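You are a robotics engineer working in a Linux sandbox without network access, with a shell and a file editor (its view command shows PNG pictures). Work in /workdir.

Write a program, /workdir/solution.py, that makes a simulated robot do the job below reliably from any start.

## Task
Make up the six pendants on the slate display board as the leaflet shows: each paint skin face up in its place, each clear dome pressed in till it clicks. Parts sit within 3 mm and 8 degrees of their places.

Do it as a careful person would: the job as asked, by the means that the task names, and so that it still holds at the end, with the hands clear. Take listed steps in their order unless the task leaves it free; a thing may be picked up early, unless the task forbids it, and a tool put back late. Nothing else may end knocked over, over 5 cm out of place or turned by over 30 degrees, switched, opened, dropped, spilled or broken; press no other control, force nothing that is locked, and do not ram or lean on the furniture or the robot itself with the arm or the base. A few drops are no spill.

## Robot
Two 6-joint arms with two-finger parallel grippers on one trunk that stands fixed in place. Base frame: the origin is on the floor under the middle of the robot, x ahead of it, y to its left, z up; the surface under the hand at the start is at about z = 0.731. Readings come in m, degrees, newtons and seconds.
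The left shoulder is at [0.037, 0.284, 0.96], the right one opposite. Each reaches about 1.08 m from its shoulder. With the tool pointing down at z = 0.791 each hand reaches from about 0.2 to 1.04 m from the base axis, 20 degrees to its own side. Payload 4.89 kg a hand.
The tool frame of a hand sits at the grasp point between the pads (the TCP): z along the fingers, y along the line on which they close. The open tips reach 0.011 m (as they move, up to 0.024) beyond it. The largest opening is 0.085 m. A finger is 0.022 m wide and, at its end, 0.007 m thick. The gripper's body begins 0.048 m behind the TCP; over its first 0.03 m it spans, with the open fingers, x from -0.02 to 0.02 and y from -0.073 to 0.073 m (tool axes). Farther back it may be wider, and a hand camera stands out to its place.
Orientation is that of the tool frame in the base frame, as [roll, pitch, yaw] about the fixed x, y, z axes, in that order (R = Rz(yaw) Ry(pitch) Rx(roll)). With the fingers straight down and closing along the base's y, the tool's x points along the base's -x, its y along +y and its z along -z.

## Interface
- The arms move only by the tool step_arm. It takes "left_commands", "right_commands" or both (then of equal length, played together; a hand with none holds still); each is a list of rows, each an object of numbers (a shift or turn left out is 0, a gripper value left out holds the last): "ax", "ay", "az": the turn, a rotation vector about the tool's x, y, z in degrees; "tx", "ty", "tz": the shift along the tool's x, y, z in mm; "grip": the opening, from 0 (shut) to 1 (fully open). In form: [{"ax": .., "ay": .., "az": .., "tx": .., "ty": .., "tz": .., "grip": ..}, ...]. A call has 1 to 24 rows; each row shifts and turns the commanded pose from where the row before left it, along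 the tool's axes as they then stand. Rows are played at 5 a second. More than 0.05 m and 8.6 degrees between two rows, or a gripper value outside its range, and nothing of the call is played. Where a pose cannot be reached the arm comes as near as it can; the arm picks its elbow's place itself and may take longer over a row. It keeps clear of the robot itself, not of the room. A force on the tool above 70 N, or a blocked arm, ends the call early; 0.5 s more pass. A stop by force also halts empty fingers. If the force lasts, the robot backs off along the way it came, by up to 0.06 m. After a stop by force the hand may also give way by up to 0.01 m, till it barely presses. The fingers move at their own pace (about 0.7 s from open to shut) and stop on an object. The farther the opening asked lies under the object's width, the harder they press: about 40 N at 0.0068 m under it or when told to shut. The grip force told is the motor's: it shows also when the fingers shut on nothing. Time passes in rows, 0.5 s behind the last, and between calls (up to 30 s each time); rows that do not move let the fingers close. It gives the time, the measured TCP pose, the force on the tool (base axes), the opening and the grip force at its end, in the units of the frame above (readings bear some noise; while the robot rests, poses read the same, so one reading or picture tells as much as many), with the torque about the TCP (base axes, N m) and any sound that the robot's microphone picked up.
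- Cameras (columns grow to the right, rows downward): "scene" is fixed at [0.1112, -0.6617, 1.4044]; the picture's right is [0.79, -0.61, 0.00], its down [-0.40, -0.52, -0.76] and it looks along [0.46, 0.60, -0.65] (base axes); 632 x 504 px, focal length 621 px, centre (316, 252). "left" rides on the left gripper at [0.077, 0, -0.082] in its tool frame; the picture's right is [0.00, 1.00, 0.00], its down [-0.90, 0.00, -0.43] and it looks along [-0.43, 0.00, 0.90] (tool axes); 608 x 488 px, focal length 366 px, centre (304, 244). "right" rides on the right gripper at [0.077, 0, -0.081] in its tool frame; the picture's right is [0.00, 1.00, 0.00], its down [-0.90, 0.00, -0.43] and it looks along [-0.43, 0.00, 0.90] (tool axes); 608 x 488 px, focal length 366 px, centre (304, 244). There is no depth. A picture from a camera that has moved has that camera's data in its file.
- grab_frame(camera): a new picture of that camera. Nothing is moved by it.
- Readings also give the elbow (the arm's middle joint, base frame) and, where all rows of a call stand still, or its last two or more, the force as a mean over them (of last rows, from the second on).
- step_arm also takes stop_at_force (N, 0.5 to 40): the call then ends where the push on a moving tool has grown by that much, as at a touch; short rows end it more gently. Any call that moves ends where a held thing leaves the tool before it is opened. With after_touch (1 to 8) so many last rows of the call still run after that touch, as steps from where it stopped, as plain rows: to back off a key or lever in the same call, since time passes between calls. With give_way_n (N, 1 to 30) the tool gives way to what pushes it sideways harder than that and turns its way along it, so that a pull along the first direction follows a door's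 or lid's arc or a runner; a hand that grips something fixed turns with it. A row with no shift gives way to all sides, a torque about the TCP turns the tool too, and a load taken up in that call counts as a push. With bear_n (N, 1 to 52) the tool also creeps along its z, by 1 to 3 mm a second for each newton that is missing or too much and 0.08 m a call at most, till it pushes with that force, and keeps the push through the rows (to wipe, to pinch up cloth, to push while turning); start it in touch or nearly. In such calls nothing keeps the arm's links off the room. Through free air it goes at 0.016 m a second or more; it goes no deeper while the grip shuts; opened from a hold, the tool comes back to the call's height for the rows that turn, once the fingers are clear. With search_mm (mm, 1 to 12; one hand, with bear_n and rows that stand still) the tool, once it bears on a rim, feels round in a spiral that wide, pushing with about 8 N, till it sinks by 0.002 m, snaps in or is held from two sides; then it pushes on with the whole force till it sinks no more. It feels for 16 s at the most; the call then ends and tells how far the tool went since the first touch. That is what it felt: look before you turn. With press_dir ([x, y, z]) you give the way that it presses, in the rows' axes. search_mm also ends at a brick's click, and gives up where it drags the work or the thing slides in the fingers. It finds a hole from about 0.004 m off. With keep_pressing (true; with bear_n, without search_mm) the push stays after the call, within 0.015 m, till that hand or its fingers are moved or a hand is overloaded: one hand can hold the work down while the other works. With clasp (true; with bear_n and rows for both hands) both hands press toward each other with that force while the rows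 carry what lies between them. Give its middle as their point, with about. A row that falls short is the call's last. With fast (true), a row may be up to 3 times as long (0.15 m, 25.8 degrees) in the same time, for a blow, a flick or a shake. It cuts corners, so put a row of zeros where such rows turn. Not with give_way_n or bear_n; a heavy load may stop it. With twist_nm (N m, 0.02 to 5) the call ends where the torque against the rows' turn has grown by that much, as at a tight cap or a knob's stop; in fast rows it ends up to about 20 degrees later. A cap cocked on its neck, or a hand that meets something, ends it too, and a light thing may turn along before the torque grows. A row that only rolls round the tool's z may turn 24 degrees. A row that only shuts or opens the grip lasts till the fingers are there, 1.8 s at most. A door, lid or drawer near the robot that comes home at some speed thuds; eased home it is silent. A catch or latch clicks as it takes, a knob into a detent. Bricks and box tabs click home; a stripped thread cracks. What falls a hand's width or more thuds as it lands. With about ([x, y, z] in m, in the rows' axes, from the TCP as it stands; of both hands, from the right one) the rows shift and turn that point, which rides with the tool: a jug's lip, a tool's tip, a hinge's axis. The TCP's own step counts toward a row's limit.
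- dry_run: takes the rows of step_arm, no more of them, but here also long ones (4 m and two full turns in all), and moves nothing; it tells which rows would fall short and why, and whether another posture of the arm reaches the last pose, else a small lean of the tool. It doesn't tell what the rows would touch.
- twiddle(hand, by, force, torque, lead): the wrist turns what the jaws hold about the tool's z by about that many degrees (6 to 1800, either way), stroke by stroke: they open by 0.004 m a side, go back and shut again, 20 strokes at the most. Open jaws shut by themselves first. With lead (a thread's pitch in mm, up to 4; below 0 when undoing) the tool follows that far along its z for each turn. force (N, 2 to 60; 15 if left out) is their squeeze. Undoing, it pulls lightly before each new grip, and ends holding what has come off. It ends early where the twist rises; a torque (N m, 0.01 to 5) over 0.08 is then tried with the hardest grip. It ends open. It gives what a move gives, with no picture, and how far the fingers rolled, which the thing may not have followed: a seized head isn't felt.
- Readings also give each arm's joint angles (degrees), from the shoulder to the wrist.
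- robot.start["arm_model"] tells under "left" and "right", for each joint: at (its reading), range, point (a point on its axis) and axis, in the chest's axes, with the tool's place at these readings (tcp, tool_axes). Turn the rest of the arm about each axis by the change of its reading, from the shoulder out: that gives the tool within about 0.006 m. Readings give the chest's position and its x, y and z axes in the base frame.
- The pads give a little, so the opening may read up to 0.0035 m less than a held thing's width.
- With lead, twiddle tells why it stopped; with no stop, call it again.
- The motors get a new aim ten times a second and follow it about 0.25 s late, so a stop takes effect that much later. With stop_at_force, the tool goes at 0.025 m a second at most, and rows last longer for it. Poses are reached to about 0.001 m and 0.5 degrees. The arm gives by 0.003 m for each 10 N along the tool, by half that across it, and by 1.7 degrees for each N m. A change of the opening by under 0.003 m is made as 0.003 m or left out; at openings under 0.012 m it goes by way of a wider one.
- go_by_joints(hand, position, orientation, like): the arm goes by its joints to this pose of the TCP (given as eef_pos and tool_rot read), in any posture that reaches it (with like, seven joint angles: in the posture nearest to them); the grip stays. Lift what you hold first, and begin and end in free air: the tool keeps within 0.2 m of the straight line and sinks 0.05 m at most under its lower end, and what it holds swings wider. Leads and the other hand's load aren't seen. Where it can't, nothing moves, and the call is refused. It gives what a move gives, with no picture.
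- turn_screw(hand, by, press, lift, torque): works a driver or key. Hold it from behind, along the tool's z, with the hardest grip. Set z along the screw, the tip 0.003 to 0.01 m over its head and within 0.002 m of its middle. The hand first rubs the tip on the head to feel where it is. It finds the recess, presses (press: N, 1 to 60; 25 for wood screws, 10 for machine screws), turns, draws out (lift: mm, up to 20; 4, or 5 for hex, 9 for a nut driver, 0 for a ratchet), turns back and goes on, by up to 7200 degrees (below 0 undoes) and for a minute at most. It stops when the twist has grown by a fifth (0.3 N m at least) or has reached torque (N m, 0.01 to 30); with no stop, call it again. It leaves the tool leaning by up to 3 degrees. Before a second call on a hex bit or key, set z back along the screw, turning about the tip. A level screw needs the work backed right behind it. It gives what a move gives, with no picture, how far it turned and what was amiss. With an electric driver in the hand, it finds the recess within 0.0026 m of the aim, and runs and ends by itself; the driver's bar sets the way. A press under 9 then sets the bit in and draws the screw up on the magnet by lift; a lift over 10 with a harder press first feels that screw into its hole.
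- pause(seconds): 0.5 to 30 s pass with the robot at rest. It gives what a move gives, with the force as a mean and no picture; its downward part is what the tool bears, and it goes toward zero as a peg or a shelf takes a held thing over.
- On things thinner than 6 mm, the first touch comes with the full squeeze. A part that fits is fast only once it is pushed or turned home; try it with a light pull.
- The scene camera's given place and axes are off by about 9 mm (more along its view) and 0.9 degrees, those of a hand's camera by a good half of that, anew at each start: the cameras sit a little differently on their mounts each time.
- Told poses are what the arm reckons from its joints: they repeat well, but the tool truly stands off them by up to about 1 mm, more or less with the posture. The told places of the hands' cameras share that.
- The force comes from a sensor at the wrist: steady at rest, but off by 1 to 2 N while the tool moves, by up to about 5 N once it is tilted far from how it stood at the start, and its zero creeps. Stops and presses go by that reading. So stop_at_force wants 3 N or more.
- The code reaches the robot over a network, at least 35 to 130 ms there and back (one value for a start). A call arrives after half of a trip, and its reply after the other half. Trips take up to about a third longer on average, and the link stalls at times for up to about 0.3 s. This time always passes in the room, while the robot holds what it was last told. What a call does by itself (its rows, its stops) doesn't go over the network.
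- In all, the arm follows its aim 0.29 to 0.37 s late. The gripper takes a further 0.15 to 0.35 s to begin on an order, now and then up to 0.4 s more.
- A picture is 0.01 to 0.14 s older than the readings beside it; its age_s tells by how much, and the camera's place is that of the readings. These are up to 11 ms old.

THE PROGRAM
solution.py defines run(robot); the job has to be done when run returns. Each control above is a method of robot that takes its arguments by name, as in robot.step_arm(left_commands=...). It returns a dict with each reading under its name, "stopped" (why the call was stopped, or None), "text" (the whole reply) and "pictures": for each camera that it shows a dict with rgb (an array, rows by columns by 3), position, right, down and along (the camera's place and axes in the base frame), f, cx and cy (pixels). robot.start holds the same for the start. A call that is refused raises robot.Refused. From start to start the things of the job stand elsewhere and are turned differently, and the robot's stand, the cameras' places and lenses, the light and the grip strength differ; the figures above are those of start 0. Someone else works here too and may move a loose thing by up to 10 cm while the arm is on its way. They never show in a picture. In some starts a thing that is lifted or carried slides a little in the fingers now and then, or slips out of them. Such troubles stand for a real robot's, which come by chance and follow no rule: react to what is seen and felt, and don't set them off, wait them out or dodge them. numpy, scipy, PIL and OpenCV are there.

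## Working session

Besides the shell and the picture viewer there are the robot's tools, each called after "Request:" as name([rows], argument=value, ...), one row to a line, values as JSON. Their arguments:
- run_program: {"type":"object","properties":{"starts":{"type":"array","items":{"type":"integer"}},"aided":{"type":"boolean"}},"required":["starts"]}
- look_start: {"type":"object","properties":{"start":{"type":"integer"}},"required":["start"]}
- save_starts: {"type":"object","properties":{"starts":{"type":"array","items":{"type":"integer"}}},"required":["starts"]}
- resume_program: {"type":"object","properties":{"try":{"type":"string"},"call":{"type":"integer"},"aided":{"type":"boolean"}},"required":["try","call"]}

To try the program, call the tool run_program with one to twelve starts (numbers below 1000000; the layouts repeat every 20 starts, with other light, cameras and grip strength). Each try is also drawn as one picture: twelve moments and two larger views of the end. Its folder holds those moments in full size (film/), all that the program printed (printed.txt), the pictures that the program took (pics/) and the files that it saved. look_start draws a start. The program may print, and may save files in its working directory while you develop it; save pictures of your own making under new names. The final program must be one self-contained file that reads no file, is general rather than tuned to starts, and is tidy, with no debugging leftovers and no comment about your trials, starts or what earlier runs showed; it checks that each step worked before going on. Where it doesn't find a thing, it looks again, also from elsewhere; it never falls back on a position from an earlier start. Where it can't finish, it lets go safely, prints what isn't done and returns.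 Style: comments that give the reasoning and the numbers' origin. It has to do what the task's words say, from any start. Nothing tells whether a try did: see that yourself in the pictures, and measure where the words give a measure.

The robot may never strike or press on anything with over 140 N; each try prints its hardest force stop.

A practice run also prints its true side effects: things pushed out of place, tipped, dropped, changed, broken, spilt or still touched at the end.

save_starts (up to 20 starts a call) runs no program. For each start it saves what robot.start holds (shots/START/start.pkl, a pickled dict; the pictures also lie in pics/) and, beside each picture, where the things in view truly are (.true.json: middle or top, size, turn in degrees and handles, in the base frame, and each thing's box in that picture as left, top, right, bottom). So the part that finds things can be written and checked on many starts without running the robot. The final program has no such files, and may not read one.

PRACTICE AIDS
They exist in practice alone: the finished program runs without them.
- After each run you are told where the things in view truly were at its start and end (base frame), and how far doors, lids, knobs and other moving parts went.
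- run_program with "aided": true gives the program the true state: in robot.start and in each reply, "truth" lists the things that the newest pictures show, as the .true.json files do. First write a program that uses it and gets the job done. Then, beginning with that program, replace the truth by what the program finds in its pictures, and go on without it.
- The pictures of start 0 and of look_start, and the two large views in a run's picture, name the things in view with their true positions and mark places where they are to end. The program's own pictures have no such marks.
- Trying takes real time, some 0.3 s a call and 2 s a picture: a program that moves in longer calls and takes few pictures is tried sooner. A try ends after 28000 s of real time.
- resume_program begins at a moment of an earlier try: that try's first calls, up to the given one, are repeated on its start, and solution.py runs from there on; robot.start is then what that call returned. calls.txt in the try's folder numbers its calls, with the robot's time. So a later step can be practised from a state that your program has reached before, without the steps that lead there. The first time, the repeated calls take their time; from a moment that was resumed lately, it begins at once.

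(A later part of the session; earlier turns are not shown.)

```bash
cd /workdir; sed -n 1,420p src/p5.py
```

```text
# ------------------------------------------------------------------- the job

# How far above its foot the tips hold a part: a little more than it sinks into its seat.
# Skin and dome have too low a side for that; they are let go in the bezel's mouth.
BITE = {STRIP: 6.5, BEZEL: 5.5, SKIN: 0.3, DOME: 3.2}
# How far under its width the grip is asked to close: 7 gives the full force.
SQUEEZE = {STRIP: 7, BEZEL: 7, SKIN: 4, DOME: 7}


def grasp(shape, yaw, lean, along=0, higher=0):
    """A tool pose in the part's frame. A leaning hand holds with the lower corner of its pads."""
    inset = 10 * np.sqrt(abs(lean) / 45)
    height = BITE[shape] + higher + (10 - inset) * np.sin(np.radians(abs(lean)))
    return (flat(along, 0, height, yaw) @ DOWN @ pose(turn=(0, lean, 0))
            @ pose((np.sign(lean) * inset, 0, -tip_of(shape.width))))


class Seat:
    """A place that the leaflet shows a part in."""

    def __init__(self, name, shape, parent, local, colour=None):
        self.name, self.shape, self.colour = name, shape, colour
        self.parent, self.local = parent, local
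        self.part, self.tries = None, 0

    @property
    def holder(self):
        return self.parent.part

    @property
    def yaw(self):
        return self.parent.yaw if self.parent else yaw_of(self.part.pose)

    @property
    def pose(self):
        return flat(*apply(self.holder.pose, self.local[:3, 3]), self.yaw)

    @property
    def depth(self):
        return self.holder.shape.height - self.local[2, 3]

    def choices(self):
        """The poses that fill it; only a dome may be turned at will."""
        yaws = range(0, 360, 30) if self.shape is DOME else [0]
        return [self.pose @ flat(0, 0, 0, yaw) for yaw in yaws]


def plain_ways(part):
    """The ways to hold a part: tool poses at the part and relative to its place, and costs."""
    shape = part.shape
    options = np.array(list(itertools.product(
        range(0, 360, 15 if shape.round else 180), (0, 8, -8, 16, -16, 28, -28, 40),
        (0,) if shape.round else (0, 25, -25, 50, -50),
        (0,) if part.level else (0.3 - BITE[shape], 0, 1.8))))
    grasps = np.array([grasp(shape, *option) for option in options])
    _, lean, along, higher = options.T
    return part.pose @ grasps, grasps, abs(lean) + 0.3 * abs(along) + 4 * higher


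def turning_ways(part):
    """The like for an overturned part. The hand grips it across a level diameter and swings
    from one lean to another; tilted by less than 70, a part that is let go falls on its foot.
    At the table the camera limits the lean to -50, and the wrist to 65."""
    shape, (x, y, _) = part.shape, part.pose[:3, 2]
    base = flat(*part.middle - shape.middle, np.degrees(np.arctan2(y, x)))
    # If leaning has failed where the part fell, that is first taken elsewhere.
    leans, ways = (0,) if len(part.failures) > 1 else (0, 25, -25, 45, -50, 65), []
    for yaw, first, second in itertools.product(range(0, 360, 15), leans, leans):
        pick, release = base @ grasp(shape, yaw, first), grasp(shape, 0, second)
        in_hand = inv(pick) @ part.pose
        loop = apply(part.pose, (0, 27, 2)) - part.middle
        pinched = shape is BEZEL and abs(loop @ pick[:3, 1]) > 15 and loop[2] > -8
        if abs(in_hand[1, 2]) < 0.1 and not pinched:
            left = tilt_of(release @ in_hand)
            if left < 67 or first == second == 0:  # the latter only brings it into the open
                ways.append((pick, raised(release, -shape.bottom(release @ in_hand)),
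                             0.3 * (abs(first) + abs(second)) + left))
    return [np.array(column) for column in zip(*ways)]


class Transfer:
    """The best way for one arm to take a part to one of some places, and what it costs."""

    def __init__(self, arm, part, places):
        shape, table = part.shape, arm.table
        self.arm, self.part = arm, part
        picks, releases, cost = part.overturned and turning_ways(part) or plain_ways(part)
        # The outsides of the fingers, opened by 3 mm a side, and of the gripper's body,
        # at the grip and on the way down to it.
        half, tip = shape.width / 2 + 3, tip_of(shape.width)
        outside = [(x, side * (half + y), tip - z) for side in (-1, 1) for x in (-11, -4, 4, 11)
                   for y, z in ((0, 0), (7, 0), (14, 10), (16, 25), (25, 42))]
        outside += itertools.product((-22, 22), range(-72, 73, 18), (-35, -48, -62))
        fingers = np.hstack([carried(picks, outside) + (0, 0, rise) for rise in (0.8, 10)])
        gaps = np.where(fingers[..., 2].min(axis=1) > table.z, 12.0, 0)
        for thing in table.neighbours(part):
            # A finger that stays above a thing is not in its way, however near.
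            over = fingers[..., 2] > apply(thing.pose, thing.shape.hull)[:, 2].max()
            gaps = np.minimum(gaps, np.where(over, 12, thing.distance(fingers)).min(axis=1))
        turns, failures = arm.posture(picks)[3], part.failures.count(arm)
        cost += (self.cramp(picks) + np.where(gaps < 0.5, np.inf, 1.5 * (12 - gaps))
                 + 100 * abs(picks[:, 2, 1]) + 0.02 * abs(turns - arm.posture(arm.aim[None])[3])
                 # After each failure, the hand tries from another side.
                 + min(3, failures) * (5 + 5 * np.cos(np.radians(2 * turns + 137 * failures))))
        costs = [cost + self.cramp(tools) + 0.01 * abs(arm.posture(tools)[3] - turns)
                 for tools in np.array(places)[:, None] @ releases]
        self.choice, best = np.unravel_index(np.argmin(costs), np.shape(costs))
        self.cost, self.grasp = np.min(costs), inv(part.pose) @ picks[best]
        self.place = places[self.choice] @ releases[best] @ inv(self.grasp)
        self.opening = shape.width + 6 + np.clip(gaps[best] - 2, 0, 8)

    def cramp(self, tools):
        """A cost for working at these poses: none with ample room, endless without any."""
        arm, table = self.arm, self.arm.table
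        room = np.minimum(*(arm.room(raised(tools, rise), alone=True) for rise in (0, 50)))
        # A leaning hand comes low, but nothing stands higher than the pendants, at 46 mm.
        centres = carried(tools, arm.BODY[:, :3])
        low = centres[..., 2] - arm.BODY[:, 3] < table.z + 46
        gaps = np.full(low.shape, np.inf)
        gaps[low] = np.min([thing.distance(centres[low]) for thing in table.things
                            if thing is not self.part], axis=0)
        blocked = (room < 2) | (gaps < arm.BODY[:, 3]).any(axis=1)
        return np.where(blocked, np.inf, 0.4 * np.maximum(0, 30 - room))


class Job:
    """The leaflet's steps, and the skills that they take."""

    TRIES = 16  # rounds for one seat before it is given up

    def __init__(self, robot):
        self.robot, self.table = robot, Table()
        self.arm, other = Arm(robot, "left", self.table), Arm(robot, "right", self.table)
        self.arm.other, other.other = other, self.arm
        self.board = Seat("board", BOARD, None, None)
        strips = [Seat(f"{row} strip", STRIP, self.board, recess)
                  for row, recess in zip(("upper", "lower"), RECESSES)]
        bezels, skins, domes = [], [], []
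        for strip, colours in zip(strips, COLOURS):
            for pocket, colour in zip(POCKETS, colours):
                bezels.append(Seat(f"bezel of the {colour} pendant", BEZEL, strip, pocket))
                skins.append(Seat(f"{colour} skin", SKIN, bezels[-1], SKIN_SEAT, colour))
                domes.append(Seat(f"dome of the {colour} pendant", DOME, bezels[-1], DOME_SEAT))
        self.seats = strips + bezels + skins + domes
        self.part = None  # the one being worked on
        self.first_hold = None  # its pose in the tool when the fingers closed
        self.missed = None  # where a part was last looked for
        self.patterns = {}  # each skin's marbling, the right way up

    # -- getting to know the table

    def survey(self):
        """Look round from above the start, where there is room, then find the board."""
        table, views = self.table, []
        for arm in (self.arm, self.arm.other):
            arm.travel(flat(arm.aim[0, 3] - 60, arm.aim[1, 3], table.z + 410) @ DOWN, OPEN)
            home = arm.aim[:3, 3]
            for yaw, lean in ((0, 25), (0, -20), (arm.side * 80, 0), (0, 0)):
                path = between(arm.aim, flat(*home, yaw) @ DOWN @ pose(turn=(0, lean, 0)))
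                if arm.room(path).min() >= min(0, arm.room([arm.aim])[0] - 3):
                    arm.follow(path + path[-1:])
                views.append(arm.picture())
            arm.gains = white_balance(views[-4:])
        for view in views:
            view.develop()
        self.map(views)
        further = self.sweep(self.arm.aim[:3, 3], 800, 470)
        while not (table.all(BOARD) and table.leaflets):
            views.append(next(further, None))
            if views[-1] is None:
                raise Trouble("the board and its leaflet were not found")
            self.map(views[-1:])
        self.board.part = table.all(BOARD)[0]
        table.surveyed, table.z = True, self.board.part.pose[2, 3]
        for arm in (self.arm.other, self.arm):  # now, while the board is bare
            self.attempt(self.use, arm)
        # With the true height and camera, the same pictures give a better map.
        table.seen[:] = table.green[:] = False
        for thing in table.things:
            thing.sighting = np.inf
        self.map(views)
        for view in views:
            table.spot_round(view)
        table.find_clutter()
        self.attempt(self.look, self.board.part.middle, 300)
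        # Board and rest look the same both ways round; "up" is the way toward the leaflet.
        for thing in table.all(BOARD) + table.all(REST):
            backward = thing.pose[:3, 1] @ table.frame[:3, 0] < 0
            thing.pose = flat(*thing.pose[:2, 3], table.z, yaw_of(thing.pose) + 180 * backward)

    def map(self, views):
        for view in views:
            self.table.chart(view)
            self.table.spot_large(view)
        self.table.find_leaflets()

    def switch_to(self, arm):
        arm.other.park()
        self.arm = arm

    def use(self, arm):
        """Let this arm work, after calibrating it on the best thing that it can get round."""
        self.switch_to(arm)
        for attempt in range(6):
            if arm.calibrated:
                return
            anchors = [thing for thing in self.table.things if thing.shape in (BOARD, STRIP, REST)
                       and not any(seat.part and seat.holder is thing for seat in self.seats)]
            # The hand gets round all that lies 400 to 800 mm from the shoulder.
            anchors.sort(key=lambda thing: max(200, abs(apart(thing.pose, pose(arm.base)) - 600)))
            anchor = anchors[attempt // 2 % len(anchors)]
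            if not self.attempt(arm.calibrate, anchor):
                self.attempt(self.look, anchor.middle, 350)
            elif not arm.other.calibrated:
                self.table.z = anchor.pose[2, 3]  # at first, all these stand on the top
        if not arm.calibrated:
            raise Trouble(f"the {arm.name} camera could not be calibrated")

    def look(self, point, distance):
        view = self.arm.look_at(point, distance)
        if view is None:
            raise Trouble("the hand cannot get a view of the place")
        self.table.spot(view)

    def tour(self, centre, radius, distance):
        """Points that cover the table round a centre if seen from this distance, working
        outward. For each, an arm that can see it takes over."""
        points = [point for point in self.table.lattice(0.6 * distance, 0.25 * distance)
                  if norm((point - centre)[:2]) < radius] or [centre]
        for arm in (self.arm, self.arm.other):
            pending, points = points, []
            while pending:
                pending.sort(key=lambda at: norm((at - centre)[:2]) + apart(pose(at), arm.aim))
                point = pending.pop(0)
                if len(arm.viewpoints(point, distance, 0, alone=True)):
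                    self.switch_to(arm)
                    yield point
                else:
                    points.append(point)

    def sweep(self, centre, radius, distance):
        return filter(None, (self.arm.look_at(point, distance)
                             for point in self.tour(centre, radius, distance)))

    def hunt(self, seat):
        """Search for a part, a look at a time: round the place where one went missing, then
        everywhere, then near that place for one that has fallen on edge, then from closer up."""
        for radius, distance in ((0, 320), (260, 300), (750, 380), (250, 250), (750, 240)):
            for point in self.tour(self.missed, radius, distance):
                if radius == 250:
                    part = Thing(seat.shape, pose(point), seat.colour)
                    part.level, part.spread = False, 80
                    yield self.attempt(self.measure, part)
                else:
                    yield self.attempt(self.look, point, distance)

    def find(self, seat):
        """A loose part for a seat: the nearest that is known, else one searched for."""
        for _ in itertools.chain([None], self.hunt(seat)):
            parts = [part for part in self.table.all(seat.shape)
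                     if not part.seated and part.colour == seat.colour]
            if parts:
                # One that has fallen comes first, as it may be in the way.
                return min(parts, key=lambda part: (len(part.failures) // 3, part.level,
                                                    apart(part.pose, seat.pose)))
        seat.tries += self.TRIES // 2
        raise Trouble("no such part was found")

    # -- taking a part

    def direct(self, part, seat):
        """The better arm's transfer of a part into a seat; changing arms costs a little."""
        return min((Transfer(arm, part, seat.choices()) for arm in (self.arm, self.arm.other)),
                   key=lambda transfer: (transfer.cost + 8 * (transfer.arm is not self.arm),
                                         norm(part.middle - transfer.arm.base)))

    def plan(self, part, seat):
        """The transfer to make next, if any, and whether it ends in the seat. If no arm can do
        that in one grip, or the part does not lie on its foot, it first goes to a free spot."""
        transfer = self.direct(part, seat)
        if part.level and not part.overturned and transfer.cost < 55:
            return transfer, True
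        front = self.board.part.middle - 120 * self.table.frame[:3, 0]
        spots = self.table.free_spots(part)
        openness = np.minimum(self.table.bareness(spots, part), 130) * 4 * part.overturned
        detour = norm(spots - front, axis=1) + 0.7 * norm(spots - part.middle, axis=1)
        spots = spots[np.argsort(detour - openness)]
        makeshift = None
        for spot, arm in itertools.product(spots[:150:3], (self.arm, self.arm.other)):
            transfer = Transfer(arm, part, [flat(*spot, yaw) for yaw in range(0, 360, 30)])
            there = Thing(part.shape, flat(*spot, yaw_of(transfer.place)))
            if (transfer.cost < np.inf and apart(there.pose, part.pose) > 60
                    and self.direct(there, seat).cost < 30):
                if tilt_of(transfer.place) < 70:
                    return transfer, False
                makeshift = makeshift or transfer
        return makeshift, False

    def stand_over(self, *stance):
        """Bring an upright hand over a point, changing arms if need be; returns that arm."""
        if len(self.arm.stands(*stance)) == 0 < len(self.arm.other.stands(*stance)):
            self.use(self.arm.other)
        self.arm.stand_over(*stance)
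        return self.arm

    def drag(self, part):
        """Draw a part that the fingers cannot get round into the open, under their shut tips."""
        hull = apply(part.pose, part.shape.hull)
        hindrances = [thing for thing in self.table.neighbours(part)
                      if thing.top > hull[:, 2].min() + 2]
        if any(thing.shape is BEZEL and thing.distance(hull).max() < 1.5 for thing in hindrances):
            raise Trouble("the part lies deep in a bezel, where the fingers cannot move it")

        def freedom(yaw):
            way = hull + np.outer((10, 20, 30), flat(0, 0, 0, yaw)[:3, 1])[:, None]
            inward = apply(inv(self.table.frame), way)[..., 0] - self.table.low[0] - 30
            gaps = [thing.beside(way) for thing in hindrances] + [self.table.room(way) - 80, inward]
            return np.minimum(np.min(gaps, axis=2), 30).sum() + 3 * np.min(gaps)

        yaw = max(range(0, 360, 15), key=freedom)
        arm = self.stand_over((*part.middle[:2], hull[:, 2].max()), (yaw, yaw + 180), 0)
        if not arm.lower(8 + np.ptp(hull[:, 2])):
            self.table.forget(part)
            raise Trouble("the part is not felt where it is seen")
        shift = pose(30 * flat(0, 0, 0, yaw)[:3, 1])
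        arm.play([arm.aim] * 3 + between(arm.aim, shift @ arm.aim, stride=3), bear_n=TOUCH)
        part.pose, part.spread = shift @ part.pose, 45
        arm.rise(CARRY)

    def measure(self, part, yaw=None):
        """Look at a part from several sides, and list it only if it is there. Returns the views."""
        distance = part.spread + (170 if part.shape.round else 270)
        views = self.arm.look_twice(part.middle, distance, 40, yaw)
        if part.shape.round and not part.level:
            views += filter(None, [self.arm.look_across(part.middle, distance, views)])
        self.table.forget(part)
        if self.table.locate(views, part):
            self.table.things.append(part)
        return views

    def examine(self, transfer):
        """Measure the part that is to be taken, and take note of what lies round it."""
        part, table = transfer.part, self.table
        self.missed = part.middle
        views = self.measure(part, yaw_of(part.pose @ transfer.grasp))
        if part not in table.things:
            self.look(self.missed, 330)
            raise Trouble("the part is no longer where it was seen")
        table.spot(views[0], large=not (part.shape.round and part.level), keep=part)
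        if part.shape is SKIN:
            self.orient(part, least_glare(views, part.pose))

    def orient(self, skin, view):
        """Give a skin's pose the turn of its marbling. On the rest, that stands as in the
        leaflet; anywhere else, it is compared with how it looked there."""
        rests = self.table.all(REST)
        posted = skin.level and abs(skin.pose[2, 3] - self.table.z - POST.height) < 0.1
        if posted or skin.colour not in self.patterns:
            yaw = yaw_of(rests[0].pose) if rests else yaw_of(self.table.frame) - 90
            skin.pose = skin.pose @ flat(0, 0, 0, yaw - yaw_of(skin.pose))
            self.patterns[skin.colour] = patterns_of(view, [skin.pose])
        else:
            shifts = itertools.product(np.linspace(-2, 2, 9), repeat=2)  # its middle may be off
            spectra = patterns_of(view, [skin.pose @ flat(x, y, 0) for x, y in shifts])
            likeness = np.fft.irfft((spectra * self.patterns[skin.colour].conj()).sum(axis=1), 360)
            skin.pose = skin.pose @ flat(0, 0, 0, np.argmax(likeness.max(axis=0)))

    def pick(self, transfer):
        arm, part, shape = self.arm, transfer.part, transfer.part.shape
        goal = part.pose @ transfer.grasp
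        tips = apply(goal, [(x, 0, tip_of(shape.width)) for x in (-10, 10)])
        above = apply(part.pose, shape.hull)[:, 2].max() - tips[:, 2].min() + 6
        arm.travel(raised(goal, above + 32), OPEN)
        arm.grip(transfer.opening)
        arm.arrive(raised(goal, above), 2)
        if not part.overturned:  # from so steep a lean the camera would add nothing
            where, score = fit([arm.picture()], shape.edges, part.pose, LYING, 6)
            if score < 0.33:
                part.spread = 45
                raise Trouble("the part is not under the fingers")
            part.pose, goal = where, where @ transfer.grasp
        if apart(goal, arm.pose) > 0.8:
            arm.arrive(raised(goal, above), 0.7)
        arm.lower(above, 3)
        if arm.pose[2, 3] - goal[2, 3] > 2:
            raise Trouble("the fingers met something on the way down")
        arm.grip(shape.width - SQUEEZE[shape])
        arm.held, arm.in_hand = part, inv(arm.pose) @ part.pose
        if not arm.holding():
            arm.let_go()
            raise Trouble("the fingers did not close on the part")
        arm.in_hand[1, 3] -= apply(arm.in_hand, shape.middle)[1]  # the pads have centred it
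        if not part.overturned:
            where, score = fit([arm.picture()], shape.edges, arm.pose @ arm.in_hand,
                               np.array([2, 1, 0.1, 0.2, 0.2, 3]), 3)
            if score > CHANCE:
                arm.in_hand = inv(arm.pose) @ where
        self.first_hold = arm.in_hand
        arm.rise(CARRY + 15 * part.overturned)

    def check_hold(self):
        """Measure how the part sits in the fingers, where its weight may have drawn it down.
        Returns the view with the part masked, for measuring what is below."""
        arm, part, view = self.arm, self.arm.held, self.arm.picture()
        leeway = np.array([0.3, 0.3, 2, 1, 1, 0.5] if part.shape.round else [1, 0.5, 2, 1, 6, 0.5])
        where, score = max((fit([view], part.shape.edges, raised(arm.pose @ self.first_hold, -drop),
                                leeway, 0) for drop in (0, 1.5, 3, 4.5, 6)), key=SCORE)
        if score > CHANCE:
            arm.in_hand = inv(arm.pose) @ where
            arm.in_hand[2, 3] = max(arm.in_hand[2, 3], self.first_hold[2, 3])
        part.pose = arm.pose @ arm.in_hand
        return view.without([part])

    # -- putting it down

    def carry(self, place, aside=0):
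        """Bring the held part over a place, or so far beside it toward the camera's side."""
        arm, shape = self.arm, self.arm.held.shape
```

```bash
cd /workdir; sed -n 420,720p src/p5.py
```

```text
        arm, shape = self.arm, self.arm.held.shape
        for share in (1, 0.5, 0):
            goal = place @ inv(arm.in_hand)
            goal[:2, 3] += share * aside * unit(goal[:2, 0])
            goal[2, 3] += self.table.z + CARRY - BITE[shape] - shape.bottom(place)
            if arm.room([goal])[0] > 0:
                break
        arm.travel(goal)
        arm.follow([goal])

    def lay_down(self, place):
        """Set the held part on the bare table."""
        arm, part = self.arm, self.arm.held
        self.carry(place)
        self.check_hold()
        self.carry(place)
        height = (place @ inv(arm.in_hand))[2, 3]
        arm.lower(arm.aim[2, 3] - height + 2, 3)
        if arm.pose[2, 3] > height + 11:  # more than a loop that points down can make
            self.table.avoid(place[:3, 3])
            raise Trouble("something lies on the spot")
        arm.let_go()
        part.pose = flat(*place[:2, 3], self.table.z, yaw_of(place))
        part.level = tilt_of(place) < 5
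        part.spread = Thing.SPREAD + min(40, int(tilt_of(place) / 2))  # tilted, it may tumble
        arm.rise(CARRY)

    def locate_holder(self, seat, views):
        """Measure what the seat is part of; says whether it is where it should be."""
        holder = seat.holder
        edges, others = holder.shape.edges, []
        if holder.shape is BEZEL:
            edges = BEZEL.outline  # the rest is hidden by pocket and skin
        else:
            others = [other.part for other in self.seats if other.part and other.holder is holder]
        views = [view.without(others) for view in views]
        where, score = max((fit(views, edges, holder.pose, LYING, slide) for slide in (0, 7)),
                           key=SCORE)
        if score > 0.5:
            yaw = seat.yaw if holder.shape is BEZEL else yaw_of(where)
            holder.pose = flat(*where[:2, 3], holder.pose[2, 3], yaw)
        return score > 0.5

    def insert(self, seat, choice):
        """Lower the held part into its seat and let go."""
        arm, shape = self.arm, seat.shape
        # From a little aside, the camera sees past a round part, or to the end of a recess.
        self.carry(seat.choices()[choice], -32 if shape.round else 45)
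        if not self.locate_holder(seat, [self.check_hold()]):
            raise Trouble(f"the {seat.holder.shape.name} is not where it was")
        self.carry(seat.choices()[choice])
        depth = min(seat.depth, BITE[shape])  # by then the part or the fingers have come down

        def probe(shift):
            """Lower the part so far off the seat's middle; returns how deep it gets."""
            goal = seat.choices()[choice] @ inv(arm.in_hand) @ pose((*shift, 0))
            arm.arrive(raised(goal, seat.depth + 8))
            arm.lower(8 + depth + 1.5)
            sunk = seat.holder.top - (arm.pose @ arm.in_hand)[2, 3]
            if sunk < -5:
                raise Trouble("something lies on the seat")
            return sunk

        # Seats have 0.6 mm of play or more, so probes 1 mm apart cannot all miss.
        depths = {}
        for shift in ((0, 0), (1, 0), (-1, 0), (0, 1), (0, -1), (2, 0), (-2, 0)):
            depths[shift] = probe(shift)
            # A part that has slid down unseen seems to stop short, but less so in its seat.
            if depths[shift] - min(0, *depths.values()) > depth - 1.4 or shape is SKIN:
                break
        else:
            probe(max(depths, key=lambda shift: depths[shift] - 0.5 * norm(shift)))
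        arm.let_go()
        arm.rise(CARRY)

    def sits(self, seat, part):
        """Look whether a part is in its seat, well within 3 mm and 8 degrees."""
        views = self.arm.look_twice(seat.pose[:3, 3], 190 if part.shape.round else 290, 35)
        if not self.table.locate(views, part):
            return False
        cover = [] if part.shape is SKIN else [part]  # a skin lies under the bezel's rim
        self.locate_holder(seat, [view.without(cover) for view in views])
        error = offset(seat.pose @ pose(part.shape.middle), part.pose @ pose(part.shape.middle))
        if part.shape is SKIN:
            self.orient(part, least_glare(views, part.pose))
            error[3:] = 0  # the shiny wall blurs its tilt, but so low down it must lie flat
        low = error[2] < (1.8 if part.shape.round else 3)  # on the rim it would be 4 or more
        return low and norm(error[:2]) < 1.8 and norm(error[3:]) < 6

    def gather(self, seat):
        """Push a skin or dome that hangs on the rim into the mouth: the fingers close on
        the bezel's axis just above the rim, from two directions."""
        narrow, wide = seat.shape.width + 0.6, 62
        point = apply(seat.holder.pose, (0, 0, BEZEL.height + 0.8 + tip_of(narrow) - tip_of(wide)))
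        for yaw in (seat.yaw + 45, seat.yaw - 45):
            arm = self.stand_over(point, (yaw, yaw + 180), wide)
            if not arm.lower(10, 2):
                arm.grip(narrow)
                arm.grip(narrow + 10)
            arm.rise(CARRY)

    def straighten(self, seat, skin):
        """If a skin has spun in falling into its bezel, turn it back under the shut fingertips."""
        for _ in range(4):
            turn = wrapped(yaw_of(skin.pose) - seat.yaw)
            if abs(turn) < 5:
                return
            face = apply(seat.pose, (0, 0, SKIN.height))
            arm = self.stand_over(face, yaw_of(self.arm.aim) + np.arange(0, 360, 30), 0)
            if arm.lower(15):
                path = between(arm.aim, arm.aim @ flat(0, 0, 0, turn))  # the tool's z points down
                free = np.minimum.accumulate(arm.room(path)) > 0
                path = [arm.aim] * 3 + path[:free.sum()]
                arm.play(path + path[-1:] * 2, bear_n=2 * TOUCH)
            arm.rise(CARRY)
            if not self.sits(seat, skin):
                return

    def press(self, seat):
        """Press a dome home with the shut fingertips; says whether it clicked."""
        home = apply(seat.pose, (0, 0, DOME.height))
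        arm = self.stand_over(home, yaw_of(self.arm.aim) + np.arange(0, 360, 30), 0)
        # In the mouth a dome stands 1.5 mm proud; on the rim it would be 4.7.
        if arm.lower(12) and arm.pose[2, 3] - tip_of(0) - home[2] < 3.2:
            for force in (14, 26, 38, 52):  # push fits take up to 45 N
                if force > 14 and "snap" in arm.heard:
                    break
                arm.play([arm.aim] * 6, bear_n=force)
            # The arm has yielded by about 0.5 mm for each newton, which is taken back first.
            arm.play(between(arm.aim, raised(arm.aim, 36), stride=12) + [raised(arm.aim, 36)])
        arm.rise(CARRY)
        return "snap" in arm.heard + arm.other.heard

    def accept(self, seat, part):
        """Note that a part sits in its seat."""
        x, y = (part.pose if seat.shape in (STRIP, BEZEL) else seat.pose)[:2, 3]
        part.pose = flat(x, y, seat.pose[2, 3], yaw_of(part.pose))
        seat.part, part.seated, part.level = part, True, True
        self.arm.heard = self.arm.other.heard = ""
        for thing in self.table.all(part.shape):
            if apart(thing.pose, part.pose) <= 12:
                self.table.forget(thing)
        self.table.things.insert(0, part)

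    def secure(self, seat, part):
        """Make a part that has come down on its seat sit in it; says whether it does."""
        for second in (False, True) if seat.holder.shape is BEZEL else (False,):
            if second:
                self.gather(seat)
            if self.press(seat) if seat.shape is DOME else self.sits(seat, part):
                if seat.shape is SKIN and not self.attempt(self.straighten, seat, part):
                    self.arm.rise(CARRY)
                self.accept(seat, part)
                return True
        return False

    # -- the loop

    def fill(self, seat):
        """One round for a seat: fetch a part and put it in, or at least nearer."""
        part = self.part = self.find(seat)
        transfer = self.direct(part, seat)
        for _ in range(3):
            self.use(transfer.arm)
            self.examine(transfer)
            if apart(part.pose, seat.pose) < 12 and self.secure(seat, part):
                return
            transfer, final = self.plan(part, seat)
            if transfer is None:
                self.drag(part)
                return
            if transfer.arm is self.arm:
                break
        self.use(transfer.arm)
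        self.pick(transfer)
        if not final:
            self.lay_down(transfer.place)
            part.failures.clear()
            return
        self.insert(seat, transfer.choice)
        if not self.secure(seat, part):
            part.level = False
            raise Trouble("the part does not sit in its seat")

    def empty_hand(self):
        """Lay the held part on the nearest free spot; failing that, on whatever is below."""
        arm, part = self.arm, self.arm.held
        for _ in range(3):
            held = arm.pose @ arm.in_hand
            places = [pose(spot - (*held[:2, 3], part.shape.bottom(held))) @ held
                      for spot in self.table.free_spots(part)]
            places = [place for place in places if arm.room([place @ inv(arm.in_hand)])[0] > 20]
            if arm.held and places:
                self.attempt(self.lay_down, min(places, key=lambda place: apart(place, arm.pose)))
                arm.rise(CARRY)
        if arm.held:
            arm.lower(CARRY + 20, 3)
            arm.let_go()
            part.level, part.spread = False, 45
            arm.rise(CARRY)

    def recover(self, seat):
        """After trouble, empty the hand safely and take a fresh look at the work."""
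        arm, part = self.arm, self.part
        arm.rise(CARRY)
        if arm.held:
            self.empty_hand()
            self.look(self.board.part.middle, 350)
            self.follow_board()
            empty = not any(other.part for other in self.seats if other.parent is seat.parent)
            if empty and seat.parent.parent and not self.sits(seat.parent, seat.holder):
                seat.holder.seated, seat.holder.spread, seat.parent.part = False, 80, None
        elif part and part.spread > 45 and apart(part.pose, seat.pose) < 25:
            self.secure(seat, part)  # it may have fallen right into its seat
        # A dome that has fallen into the mouth cannot be seen there, only felt.
        if seat.shape is DOME and not seat.part and self.press(seat):
            self.accept(seat, Thing(DOME, seat.pose))

    def follow_board(self):
        """What sits on the board goes along if that is moved."""
        for seat in self.seats:
            if seat.part and apart(seat.part.pose, seat.pose) > 3:
                seat.part.pose = seat.pose

    def next_seat(self):
        """The first open seat in the leaflet's order that has all its parts under it."""
        for index, seat in enumerate(self.seats):
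            under = [seat.parent] + [other for other in self.seats[:index]
                                     if other.shape is SKIN and other.parent is seat.parent]
            if not seat.part and seat.tries < self.TRIES and all(other.part for other in under):
                return seat
        return None

    def review(self):
        """A last look at the whole: each pendant must still be within 3 mm of its place."""
        views = self.arm.look_twice(self.board.part.middle, 290, 25)
        self.locate_holder(self.seats[0], views)
        for seat in self.seats:
            if seat.part and seat.shape is BEZEL:
                place = self.board.part.pose @ seat.parent.local @ seat.local
                where, score = fit(views, BEZEL.outline, place, LYING)
                if score < CHANCE or apart(where, place) > 3:
                    seat.part = None

    def attempt(self, step, *arguments):
        """Run a step; says whether it went through. A picture with nothing usable in it can
        leave the numerics without data, which also only calls for another look."""
        try:
            step(*arguments)
        except (Trouble, self.robot.Refused, cv2.error, ValueError) as trouble:
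            print("Trouble:", trouble)
            return False
        return True

    def work(self):
        if any(self.attempt(self.survey) for _ in range(2)):
            self.missed = self.board.part.pose[:3, 3]
            while seat := self.next_seat():
                seat.tries, self.part = seat.tries + 1, None
                if not self.attempt(self.fill, seat):
                    if self.part:
                        self.part.failures.append(self.arm)
                    any(self.attempt(self.recover, seat) for _ in range(3))
                self.follow_board()
            self.attempt(self.review)
        self.attempt(self.arm.rise, 150)
        missing = [seat.name for seat in self.seats if not seat.part]
        print("Not done: " + ", ".join(missing) if missing else "All six pendants are made up.")


def run(robot):
    Job(robot).work()
```

```bash
cd /workdir; sed -n 1,400p src/p3.py
```

```text
# ----------------------------------------------------------------- the table

class Thing:
    """Something that was seen on the table."""

    SPREAD = 22  # how far off a place from one distant view may be

    def __init__(self, shape, where, colour=None):
        self.shape, self.pose, self.colour = shape, where, colour
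        self.seated, self.level = False, True
        self.spread = self.SPREAD  # how far it may lie from that pose
        self.sighting = np.inf  # distance of the best look at it so far
        self.failures = []  # the arms that have had trouble with it

    @property
    def middle(self):
        return apply(self.pose, self.shape.middle)

    def distance(self, points):
        return self.shape.distance(apply(inv(self.pose), points))

    def beside(self, points):
        """Distance of points from the thing as seen from above; negative over it."""
        local = (points[..., :2] - self.middle[:2]) @ flat(0, 0, 0, yaw_of(self.pose))[:2, :2]
        if self.shape.round:
            return norm(local, axis=-1) - self.shape.width / 2
        return (abs(local) - (self.shape.length / 2, self.shape.width / 2)).max(axis=-1)

    @property
    def overturned(self):
        return tilt_of(self.pose) > 50

    @property
    def top(self):
        return self.pose[2, 3] + self.shape.height


def least_glare(views, where):
    return max(views, key=lambda view: view.colour(where, 12, SKIN.height)[1])


def paint_of(views, where):
    """The name of the paint on a disc at this pose, or None if it shows none."""
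    hue, saturation, _ = least_glare(views, where).colour(where, 12, SKIN.height)
    name = min(HUES, key=lambda paint: abs(wrapped(hue - HUES[paint])))
    if name in ("red", "pink"):  # near in hue, but pink is the paler
        name = "red" if wrapped(hue) + 30 * (saturation - 0.5) > -3 else "pink"
    # The table is a dull green and bare wood a dull yellow, so those two must be vivid.
    vivid = saturation > {"green": 0.36, "yellow": 0.6}.get(name, 0.25)
    return name if vivid and abs(wrapped(hue - HUES[name])) < min(25, abs(hue - WOOD_HUE)) else None


def patterns_of(view, places):
    """Spectra of a skin's marbling along rings round each of some places, without the slow
    changes that light makes."""
    grey = view.logs.mean(axis=2)
    rings = [circle(radius, SKIN.height, count=180)[:, :3] for radius in range(4, 16)]
    pixels = view.project(np.array([apply(where, rings) for where in places]))
    return unit(np.fft.rfft(sample(grey - cv2.GaussianBlur(grey, (0, 0), 3), pixels)))


def wrong_side(views, shape, where):
    """Whether views show the other side of a round part than this pose turns to them.
    Both sides have much the same outline, but a bezel's face is hollow, a skin's marbled,
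    and a dome's glints. Only views that look at a side fairly squarely can tell."""
    facing = np.array([unit(view.eye - where[:3, 3]) @ where[:3, 2] for view in views])
    side = np.sign(max(facing, key=abs))
    views = list(itertools.compress(views, side * facing > (0.5 if shape is SKIN else 0.78)))
    face = where if side > 0 else shape.flipped(where)
    if shape is BEZEL:
        shown = any(Trace(view, floor_edges, face, 1, 1).score > 0.52 for view in views)
    else:  # the limits lie midway between what faces and backs measure
        limit = 0.02 if shape is SKIN else 0.045
        shown = any(view.streaks(face, shape.height / 2, shape is DOME) > limit for view in views)
    return bool(views) and shown != (side > 0)


def tilted(tilts, ways):
    """Turns by these tilts toward all sides; a tilt of 90 goes so many ways."""
    return [flat(0, 0, 0, way) @ pose(turn=(tilt, 0, 0)) for tilt in tilts
            for way in np.linspace(0, 360, max(1, int(ways * np.sin(np.radians(tilt)))), False)]


def large_patches(mask):
    """A chart's mask without the patches that are smaller than a strip and its shadow."""
    patches, _ = ndimage.label(mask)
    return mask & (np.bincount(patches.ravel())[patches] > 600)


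class Table:
    """What is known of the table, its walls and all that stands on it."""

    CELL = 5

    def __init__(self):
        self.z = 735.0  # about as the brief gives it; measured once the board is found
        xs, ys = np.arange(-100, 1500, self.CELL), np.arange(-1400, 1400, self.CELL)
        self.cells = np.stack(np.meshgrid(xs, ys, indexing="ij"), axis=-1).astype(float)
        self.seen = np.zeros(self.cells.shape[:2], bool)
        self.green = self.seen.copy()
        self.bare = np.zeros(self.seen.shape)  # distance to where the top was not seen green
        self.clutter = self.bare + 1000  # distance to what stands on it but is not of the kit
        self.frame = np.eye(4)  # x runs from the front edge to the back wall
        self.low, self.high = np.full(2, -2000.0), np.full(2, 2000.0)  # its corners in that frame
        self.leaflets = []
        self.surveyed = False
        self.things = []

    def all(self, shape):
        return [thing for thing in self.things if thing.shape is shape]

    def forget(self, thing):
        if thing in self.things:
            self.things.remove(thing)

    # -- room to move

    def chart(self, view):
        """Add a view from high up to the map of the green top, and outline the top anew."""
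        points = np.dstack([self.cells, np.full(self.seen.shape, self.z)])
        pixels = view.project(points)
        shown = (sample(view.clear, pixels) > 0) & ((points - view.eye) @ view.camera[:3, 2] > 50)
        shown &= norm(points - view.eye, axis=2) < 2.2 * (view.eye[2] - self.z)
        logs = sample(cv2.GaussianBlur(view.logs, (0, 0), 1.2), pixels)
        # Walls, floor and paper are beige or brown: more red than green.
        green = shown & (greenness(logs) > 0.055) & (logs[..., 1] > logs[..., 0] + 0.01)
        self.seen |= shown
        self.green |= ndimage.binary_opening(green)
        self.bare = ndimage.distance_transform_edt(ndimage.binary_closing(self.green, iterations=5),
                                                   self.CELL)
        top = self.cells[large_patches(self.green)]
        if len(top) == 0:
            return
        hull = cv2.convexHull(np.float32(top))[:, 0]
        # The top is far longer than deep, so it is narrowest straight across.
        yaw = min(np.arange(-60, 60, 0.5), key=lambda a: np.ptp(hull @ flat(0, 0, 0, a)[:2, 0]))
        self.frame = flat(0, 0, 0, yaw)
        local = hull @ self.frame[:2, :2]
        self.low, self.high = local.min(axis=0), local.max(axis=0)

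    def find_leaflets(self):
        """Find the leaflets by their lower edges: green before and beside, none behind."""
        explained = self.green.copy()
        for thing in self.things:
            if not thing.shape.round:
                explained |= thing.beside(self.cells) < 8
        evidence = np.float32(self.seen) - 2 * np.float32(explained & self.seen)
        evidence[(self.cells @ self.frame[:2, 0] < self.low[0] + 50)] = -1
        span = np.arange(-250, 251, self.CELL)
        around = np.stack(np.meshgrid(span, span, indexing="ij"), axis=-1)
        yaws, scores = yaw_of(self.frame) + np.arange(-16, 17, 2), []
        for yaw in yaws:
            behind, aside = np.moveaxis(around @ flat(0, 0, 0, yaw)[:2, :2], 2, 0)
            inner = (behind >= 0) & (behind < 30) & (abs(aside) < LEAFLET_WIDTH / 2)
            outer = (behind >= -15) & (behind < 30) & (abs(aside) < LEAFLET_WIDTH / 2 + 25)
            outer &= ~inner
            scores.append(np.minimum(cv2.filter2D(evidence, -1, inner / inner.sum()),
                                     -cv2.filter2D(evidence, -1, outer / outer.sum())))
        best, self.leaflets = np.max(scores, axis=0), []
        while best.max() > 0.4:
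            peak = np.unravel_index(np.argmax(best), best.shape)
            yaw = yaws[np.argmax([score[peak] for score in scores])]
            self.leaflets.append(flat(*self.cells[peak], 0, yaw))
            local = (self.cells - self.cells[peak]) @ self.leaflets[-1][:2, :2]
            best[(abs(local) < (100, LEAFLET_WIDTH)).all(axis=2)] = 0

    def find_clutter(self):
        """Chart whatever else hides the top, well away from the kit."""
        local = self.cells @ self.frame[:2, :2]
        inside = ((local > self.low + 40) & (local < self.high - 40)).all(axis=2)
        hidden = large_patches(inside & self.seen & ~self.green)
        for thing in self.things:
            hidden &= thing.beside(self.cells) > 250
        if hidden.any():
            self.clutter = ndimage.distance_transform_edt(~hidden, self.CELL)

    def charted(self, chart, points):
        cells = np.moveaxis(points[..., :2] - self.cells[0, 0], -1, 0) / self.CELL
        return ndimage.map_coordinates(chart, cells, order=0, mode="nearest")

    def clearance(self, points):
        """Distance of points from the leaflets, and from the clutter, which may be as tall."""
        distance = np.maximum(self.charted(self.clutter, points),
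                              points[..., 2] - self.z - LEAFLET_HEIGHT)
        slant = np.hypot(LEAFLET_DEPTH, LEAFLET_HEIGHT)
        for leaflet in self.leaflets:
            x, y, z = np.moveaxis(apply(inv(raised(leaflet, self.z)), points), -1, 0)
            face = (z * LEAFLET_DEPTH - x * LEAFLET_HEIGHT) / slant
            side = np.max([face, z - LEAFLET_HEIGHT, x - LEAFLET_DEPTH - 50], axis=0)
            end = abs(y) - LEAFLET_WIDTH / 2
            distance = np.minimum(distance, np.where((side > 0) & (end > 0), np.hypot(side, end),
                                                     np.maximum(side, end)))
        return distance

    def room(self, points):
        """Distance of points from all that is tall. Beyond the known top there is taken
        to be wall, except on the robot's side."""
        x, y, z = np.moveaxis(apply(inv(self.frame), points), -1, 0)
        distance = np.min([self.high[0] - x, self.high[1] - y, y - self.low[1],
                           self.clearance(points)], axis=0)
        return distance if self.surveyed else np.minimum(distance, z - self.z - LEAFLET_HEIGHT)

    def lattice(self, spacing, border):
        """Evenly spread points on the top."""
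        axes = [np.linspace(low + border, high - border,
                            max(1, int(np.ceil((high - low - 2 * border) / spacing)) + 1))
                for low, high in zip(self.low, self.high)]
        return apply(self.frame, [(x, y, self.z) for x, y in itertools.product(*axes)])

    def bareness(self, points, part):
        """How far round points the top is known to be bare, but for this part."""
        listed = [thing.beside(points) for thing in self.things if thing is not part]
        # Seen at a slant, things hide some 15 mm of bare top behind them.
        return np.min([self.charted(self.bare, points) + 15] + listed, axis=0)

    def avoid(self, place):
        """Note that the top is not bare at a place after all."""
        self.bare = np.minimum(self.bare, norm(self.cells - place[:2], axis=2))

    def free_spots(self, part):
        """Places where a part can lie in any turn, with room for the fingers or to tumble."""
        radius = norm(part.shape.hull[0, :2]) + (50 if part.overturned else 25)
        spots = self.lattice(30, radius + (60 if part.overturned else 20))
        return spots[self.bareness(spots, part) > radius]

    def neighbours(self, part):
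        """All that could be in the hand's way at a part."""
        posts = [Thing(POST, rest.pose @ post) for rest in self.all(REST) for post in POSTS]
        return [thing for thing in self.things + posts
                if thing is not part and thing.beside(part.middle) < part.shape.length / 2 + 100]

    # -- things

    def supports(self, shape, place):
        """The heights at which a part could lie level at this place, the likeliest first."""
        beneath = [thing for thing in self.things
                   if thing.shape.length > max(50, shape.length) and thing.beside(place) < 4]
        heights = [self.z + POST.height for thing in beneath
                   if shape is SKIN and thing.shape is REST]
        for thing in sorted(beneath, key=lambda thing: -thing.top):
            heights.append(thing.top)
            if thing.beside(place) < -4:
                return heights
        return heights + [self.z]

    def settle(self, view, shape, point):
        """Fit a round part that shows at a point of one view, taking it to lie level."""
        edges, rim = (cup_edges, 11) if shape is BEZEL else (shape.edges, 4)
        guess = view.slid(pose(point), self.supports(shape, point)[0] + rim - point[2])
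        return fit([view], edges, raised(guess, -rim), LYING + (0, 0, 2, 0, 0, 0), 8)

    def gap_under(self, shape, where):
        """How far a part at this pose would float over the nearest support, or sink into it."""
        return min((shape.bottom(where) - height
                    for height in self.supports(shape, apply(where, shape.middle))), key=abs)

    def matches(self, views, part, turns, leeway, finer=None):
        """The poses, with score and paint, at which views show a part in one of some turns.
        Where those are only a rough sieve, the finer ones are tried on what they find."""
        shape, finds, tried = part.shape, [], []
        edges = cup_edges if shape is BEZEL else shape.edges
        # Its like, known to be another, must not pass for it; nor any ring for a dome.
        rivals = [thing for thing in self.things if thing is not part
                  and (thing.shape is shape or shape is DOME and thing.shape.round)]
        if finer:  # seen on edge, a ring is easily mimicked by straight edges
            fixed = [thing for thing in self.things if thing.seated or not thing.shape.round]
            views = [view.without(fixed, edges_only=True) for view in views]

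        def vacant(where, depth=14):
            """Whether the part can be there: in no other's place, and sunk in by depth at most."""
            middle = apply(where, shape.middle)
            if shape.round and self.gap_under(shape, where) < -depth:
                return False
            others = [thing for thing in rivals
                      if norm(thing.middle - middle) <= 13 or thing.distance(middle) <= 0]
            if shape is SKIN and others:  # its paint tells a skin from one that it lies on
                return paint_of(views, where) == part.colour != others[0].colour
            return not others

        def promise(start):
            return sum(Trace(view, edges, start, 1, 6).score for view in views)

        def fitted(start):
            where, score = fit(views, edges, start, leeway, 3 if finer else 7)
            if shape is DOME and leeway is LEVEL:
                # It has much the same outline either way up, but only one way at a likely height.
                score -= 0.015 * np.clip(abs(self.gap_under(shape, where)) - 1.5, 0, 4)
            return where, score

        # A strip looks much the same when shifted by a pocket, so the search must cover that.
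        spread, cell = (part.spread, 1) if shape.round else (part.spread + 60, 2.5)
        guesses = search(views, edges, part.middle, spread, self.z + np.arange(-5, 48, 2.5 * cell),
                         turns[::1 + len(turns) // 200], cell)
        for guess in filter(vacant, guesses):
            middle = apply(guess, shape.middle)
            if len(tried) == 5 or finer and any(norm(middle - other) < 14 for other in tried):
                continue
            tried.append(middle)
            if finer:
                heights = middle[2] - shape.middle[2] + np.arange(-8, 9, 2)
                starts = (search(views, edges, middle, 12, heights, finer, cell) + [guess])[:2]
                starts += [shape.flipped(start) for start in starts]
            else:
                starts = [pose(middle) @ turn @ pose(-shape.middle) for turn in turns]
                starts = [guess] * (len(turns) > 4) + sorted(starts, key=promise, reverse=True)[:4]
            where, score = max(map(fitted, starts), key=SCORE)
            taller = [thing for thing in self.things if thing is not part
                      and thing.top > middle[2] + shape.height and thing.beside(middle) > 5]
            if shape.round and wrong_side([view.without(taller) for view in views], shape, where):
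                other = fitted(shape.flipped(where))
                # In the hand's shadow a dome does not glint, so a much better outline prevails.
                shaded = shape is DOME and tilt_of(where) < 90 and other[1] < score - 0.15
                where, score = (where, score) if shaded else other
            paint = paint_of(views, where) if shape is SKIN else None
            if shape is BEZEL and score > CHANCE:
                where, loop = turned_to_loop(views, where)
                where = fit(views, BEZEL.edges, where, leeway, 0)[0]
                score *= loop > 0.5 or abs(where[2, 2]) < 0.3  # on edge, it may hide its loop
            # Pockets are 4 deep; an empty one looks like the back of a part that lies deeper.
            possible = vacant(where, 9 if tilt_of(where) < 50 else 6.5)
            if possible and (paint or shape is not SKIN) and score > (0.5 if finer else CHANCE):
                finds.append((where, score - (paint != part.colour), paint))
        return finds

    def locate(self, views, part):
        """Measure a part in views from several sides; says whether it is there. Two views do
        for one that lies level or askew. One that stands on edge takes three."""
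        shape, finds = part.shape, []
        for twin in self.all(shape) if part.level else []:
            if twin is not part and not twin.seated and twin.distance(part.middle) < 0:
                self.forget(twin)  # what overlaps it is the same part, listed twice
        if shape.round:
            groups = [(tilted((0, 180), 1), LEVEL), (tilted(range(10, 51, 10), 25), FREE),
                      (tilted((65, 90, 120, 150), 16), FREE,
                       tilted((64, 77, 105, 120, 135, 150), 25) + tilted((90,), 60))]
        else:
            level = [flat(0, 0, 0, yaw_of(part.pose) + turn / 2)
                     for turn in range(-part.spread, part.spread, 6)]
            askew = [turn @ pose(turn=(roll, pitch, 0)) for roll in range(-36, 37, 12)
                     for pitch in (0, 4, -4, 8, -8) for turn in level]
            groups = [(level, LEVEL), (askew, FREE)]
        # With more freedom anything fits a little better, which must not count.
        for group, handicap in zip(groups[:len(views)], (0, 0.06, 0.06)):
            if all(score < 0.72 - handicap for _, score, _ in finds):
                finds += [(where, score - handicap, paint)
                          for where, score, paint in self.matches(views, part, *group)]
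        if not finds:
            return False
        part.pose, _, part.colour = max(finds, key=SCORE)
        part.spread, part.sighting, part.level = Thing.SPREAD, 0, tilt_of(part.pose) < 3
        if shape.round:
            self.bed(part)
        return True

    def bed(self, part):
        """Decide whether a round part lies level. If so, what it lies on tells its height
        better than the views do."""
        shape = part.shape
        level = (flat(*part.middle, yaw_of(part.pose)) @ pose(turn=(0, 180 * part.overturned, 0))
                 @ pose(-shape.middle))
        gap, slack = self.gap_under(shape, level), 1
        # Glass is measured roughly: among the pockets there is no telling, while
        # clear of all edges it can only lie level.
        if shape is DOME and any(strip.beside(part.middle) <= 0 for strip in self.all(STRIP)):
            slack = 0
        elif shape is DOME and all(thing is part or abs(thing.beside(part.middle)) > 18
                                   for thing in self.things):
            slack = 2.5
        part.level = tilt_of(inv(level) @ part.pose) < 5 * slack ** 2 and abs(gap) < 2 * slack
        if part.level:
            part.pose = raised(level, -gap)

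    def enter(self, view, shape, where, colour=None):
        """Note a sighting, as a thing already known if it can be that one."""
        single = shape in (BOARD, REST, MAT)
        known = [thing for thing in self.all(shape) if single or apart(thing.pose, where) < 25]
        thing = known[0] if known else Thing(shape, where, colour)
        if not known:
            self.things.append(thing)
        if single and where[:3, 1] @ thing.pose[:3, 1] < 0:
            where = where @ flat(0, 0, 0, 180)  # they look the same both ways round
        sighting = norm(view.eye - where[:3, 3]) * (1 if view.arm.calibrated else 3)
        # A place is good to about a hundredth of the distance; beyond that, the thing has moved.
        moved = single and norm(offset(thing.pose, where)) > 0.015 * sighting
        if not thing.seated and (sighting < thing.sighting or moved):
            thing.pose, thing.colour, thing.sighting = where, colour, sighting
        return thing

    def scan(self, view, outline, z, yaws, cell):
        """Poses, the best first, at which a level outline shows anywhere in a view."""
        height, ahead = view.eye[2] - z, view.camera[:3, 2]
        place = view.eye + 0.8 * height * ahead
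        turns = [flat(0, 0, 0, yaw) for yaw in yaws]
        return search([view], outline, place, height, [z], turns, cell)

    def spot_large(self, view):
        """Find the board, the strips, the skin rest and the mat in a view."""
        found = []
```

```bash
cd /workdir; mkdir -p pics; python -c "
import cv2,glob,numpy as np
fs=sorted(glob.glob('runs/035_start286/pics/0[0-2]*.png'))[:12]
ims=[cv2.resize(cv2.imread(f),(456,366)) for f in fs]
for i,f in zip(ims,fs): cv2.putText(i,f.split('/')[-1],(5,20),0,0.6,(0,0,255),2)
rows=[np.hstack(ims[i:i+4]) for i in range(0,12,4)]
cv2.imwrite('pics/m286.png',np.vstack(rows))"
```

```text
(no output)
```

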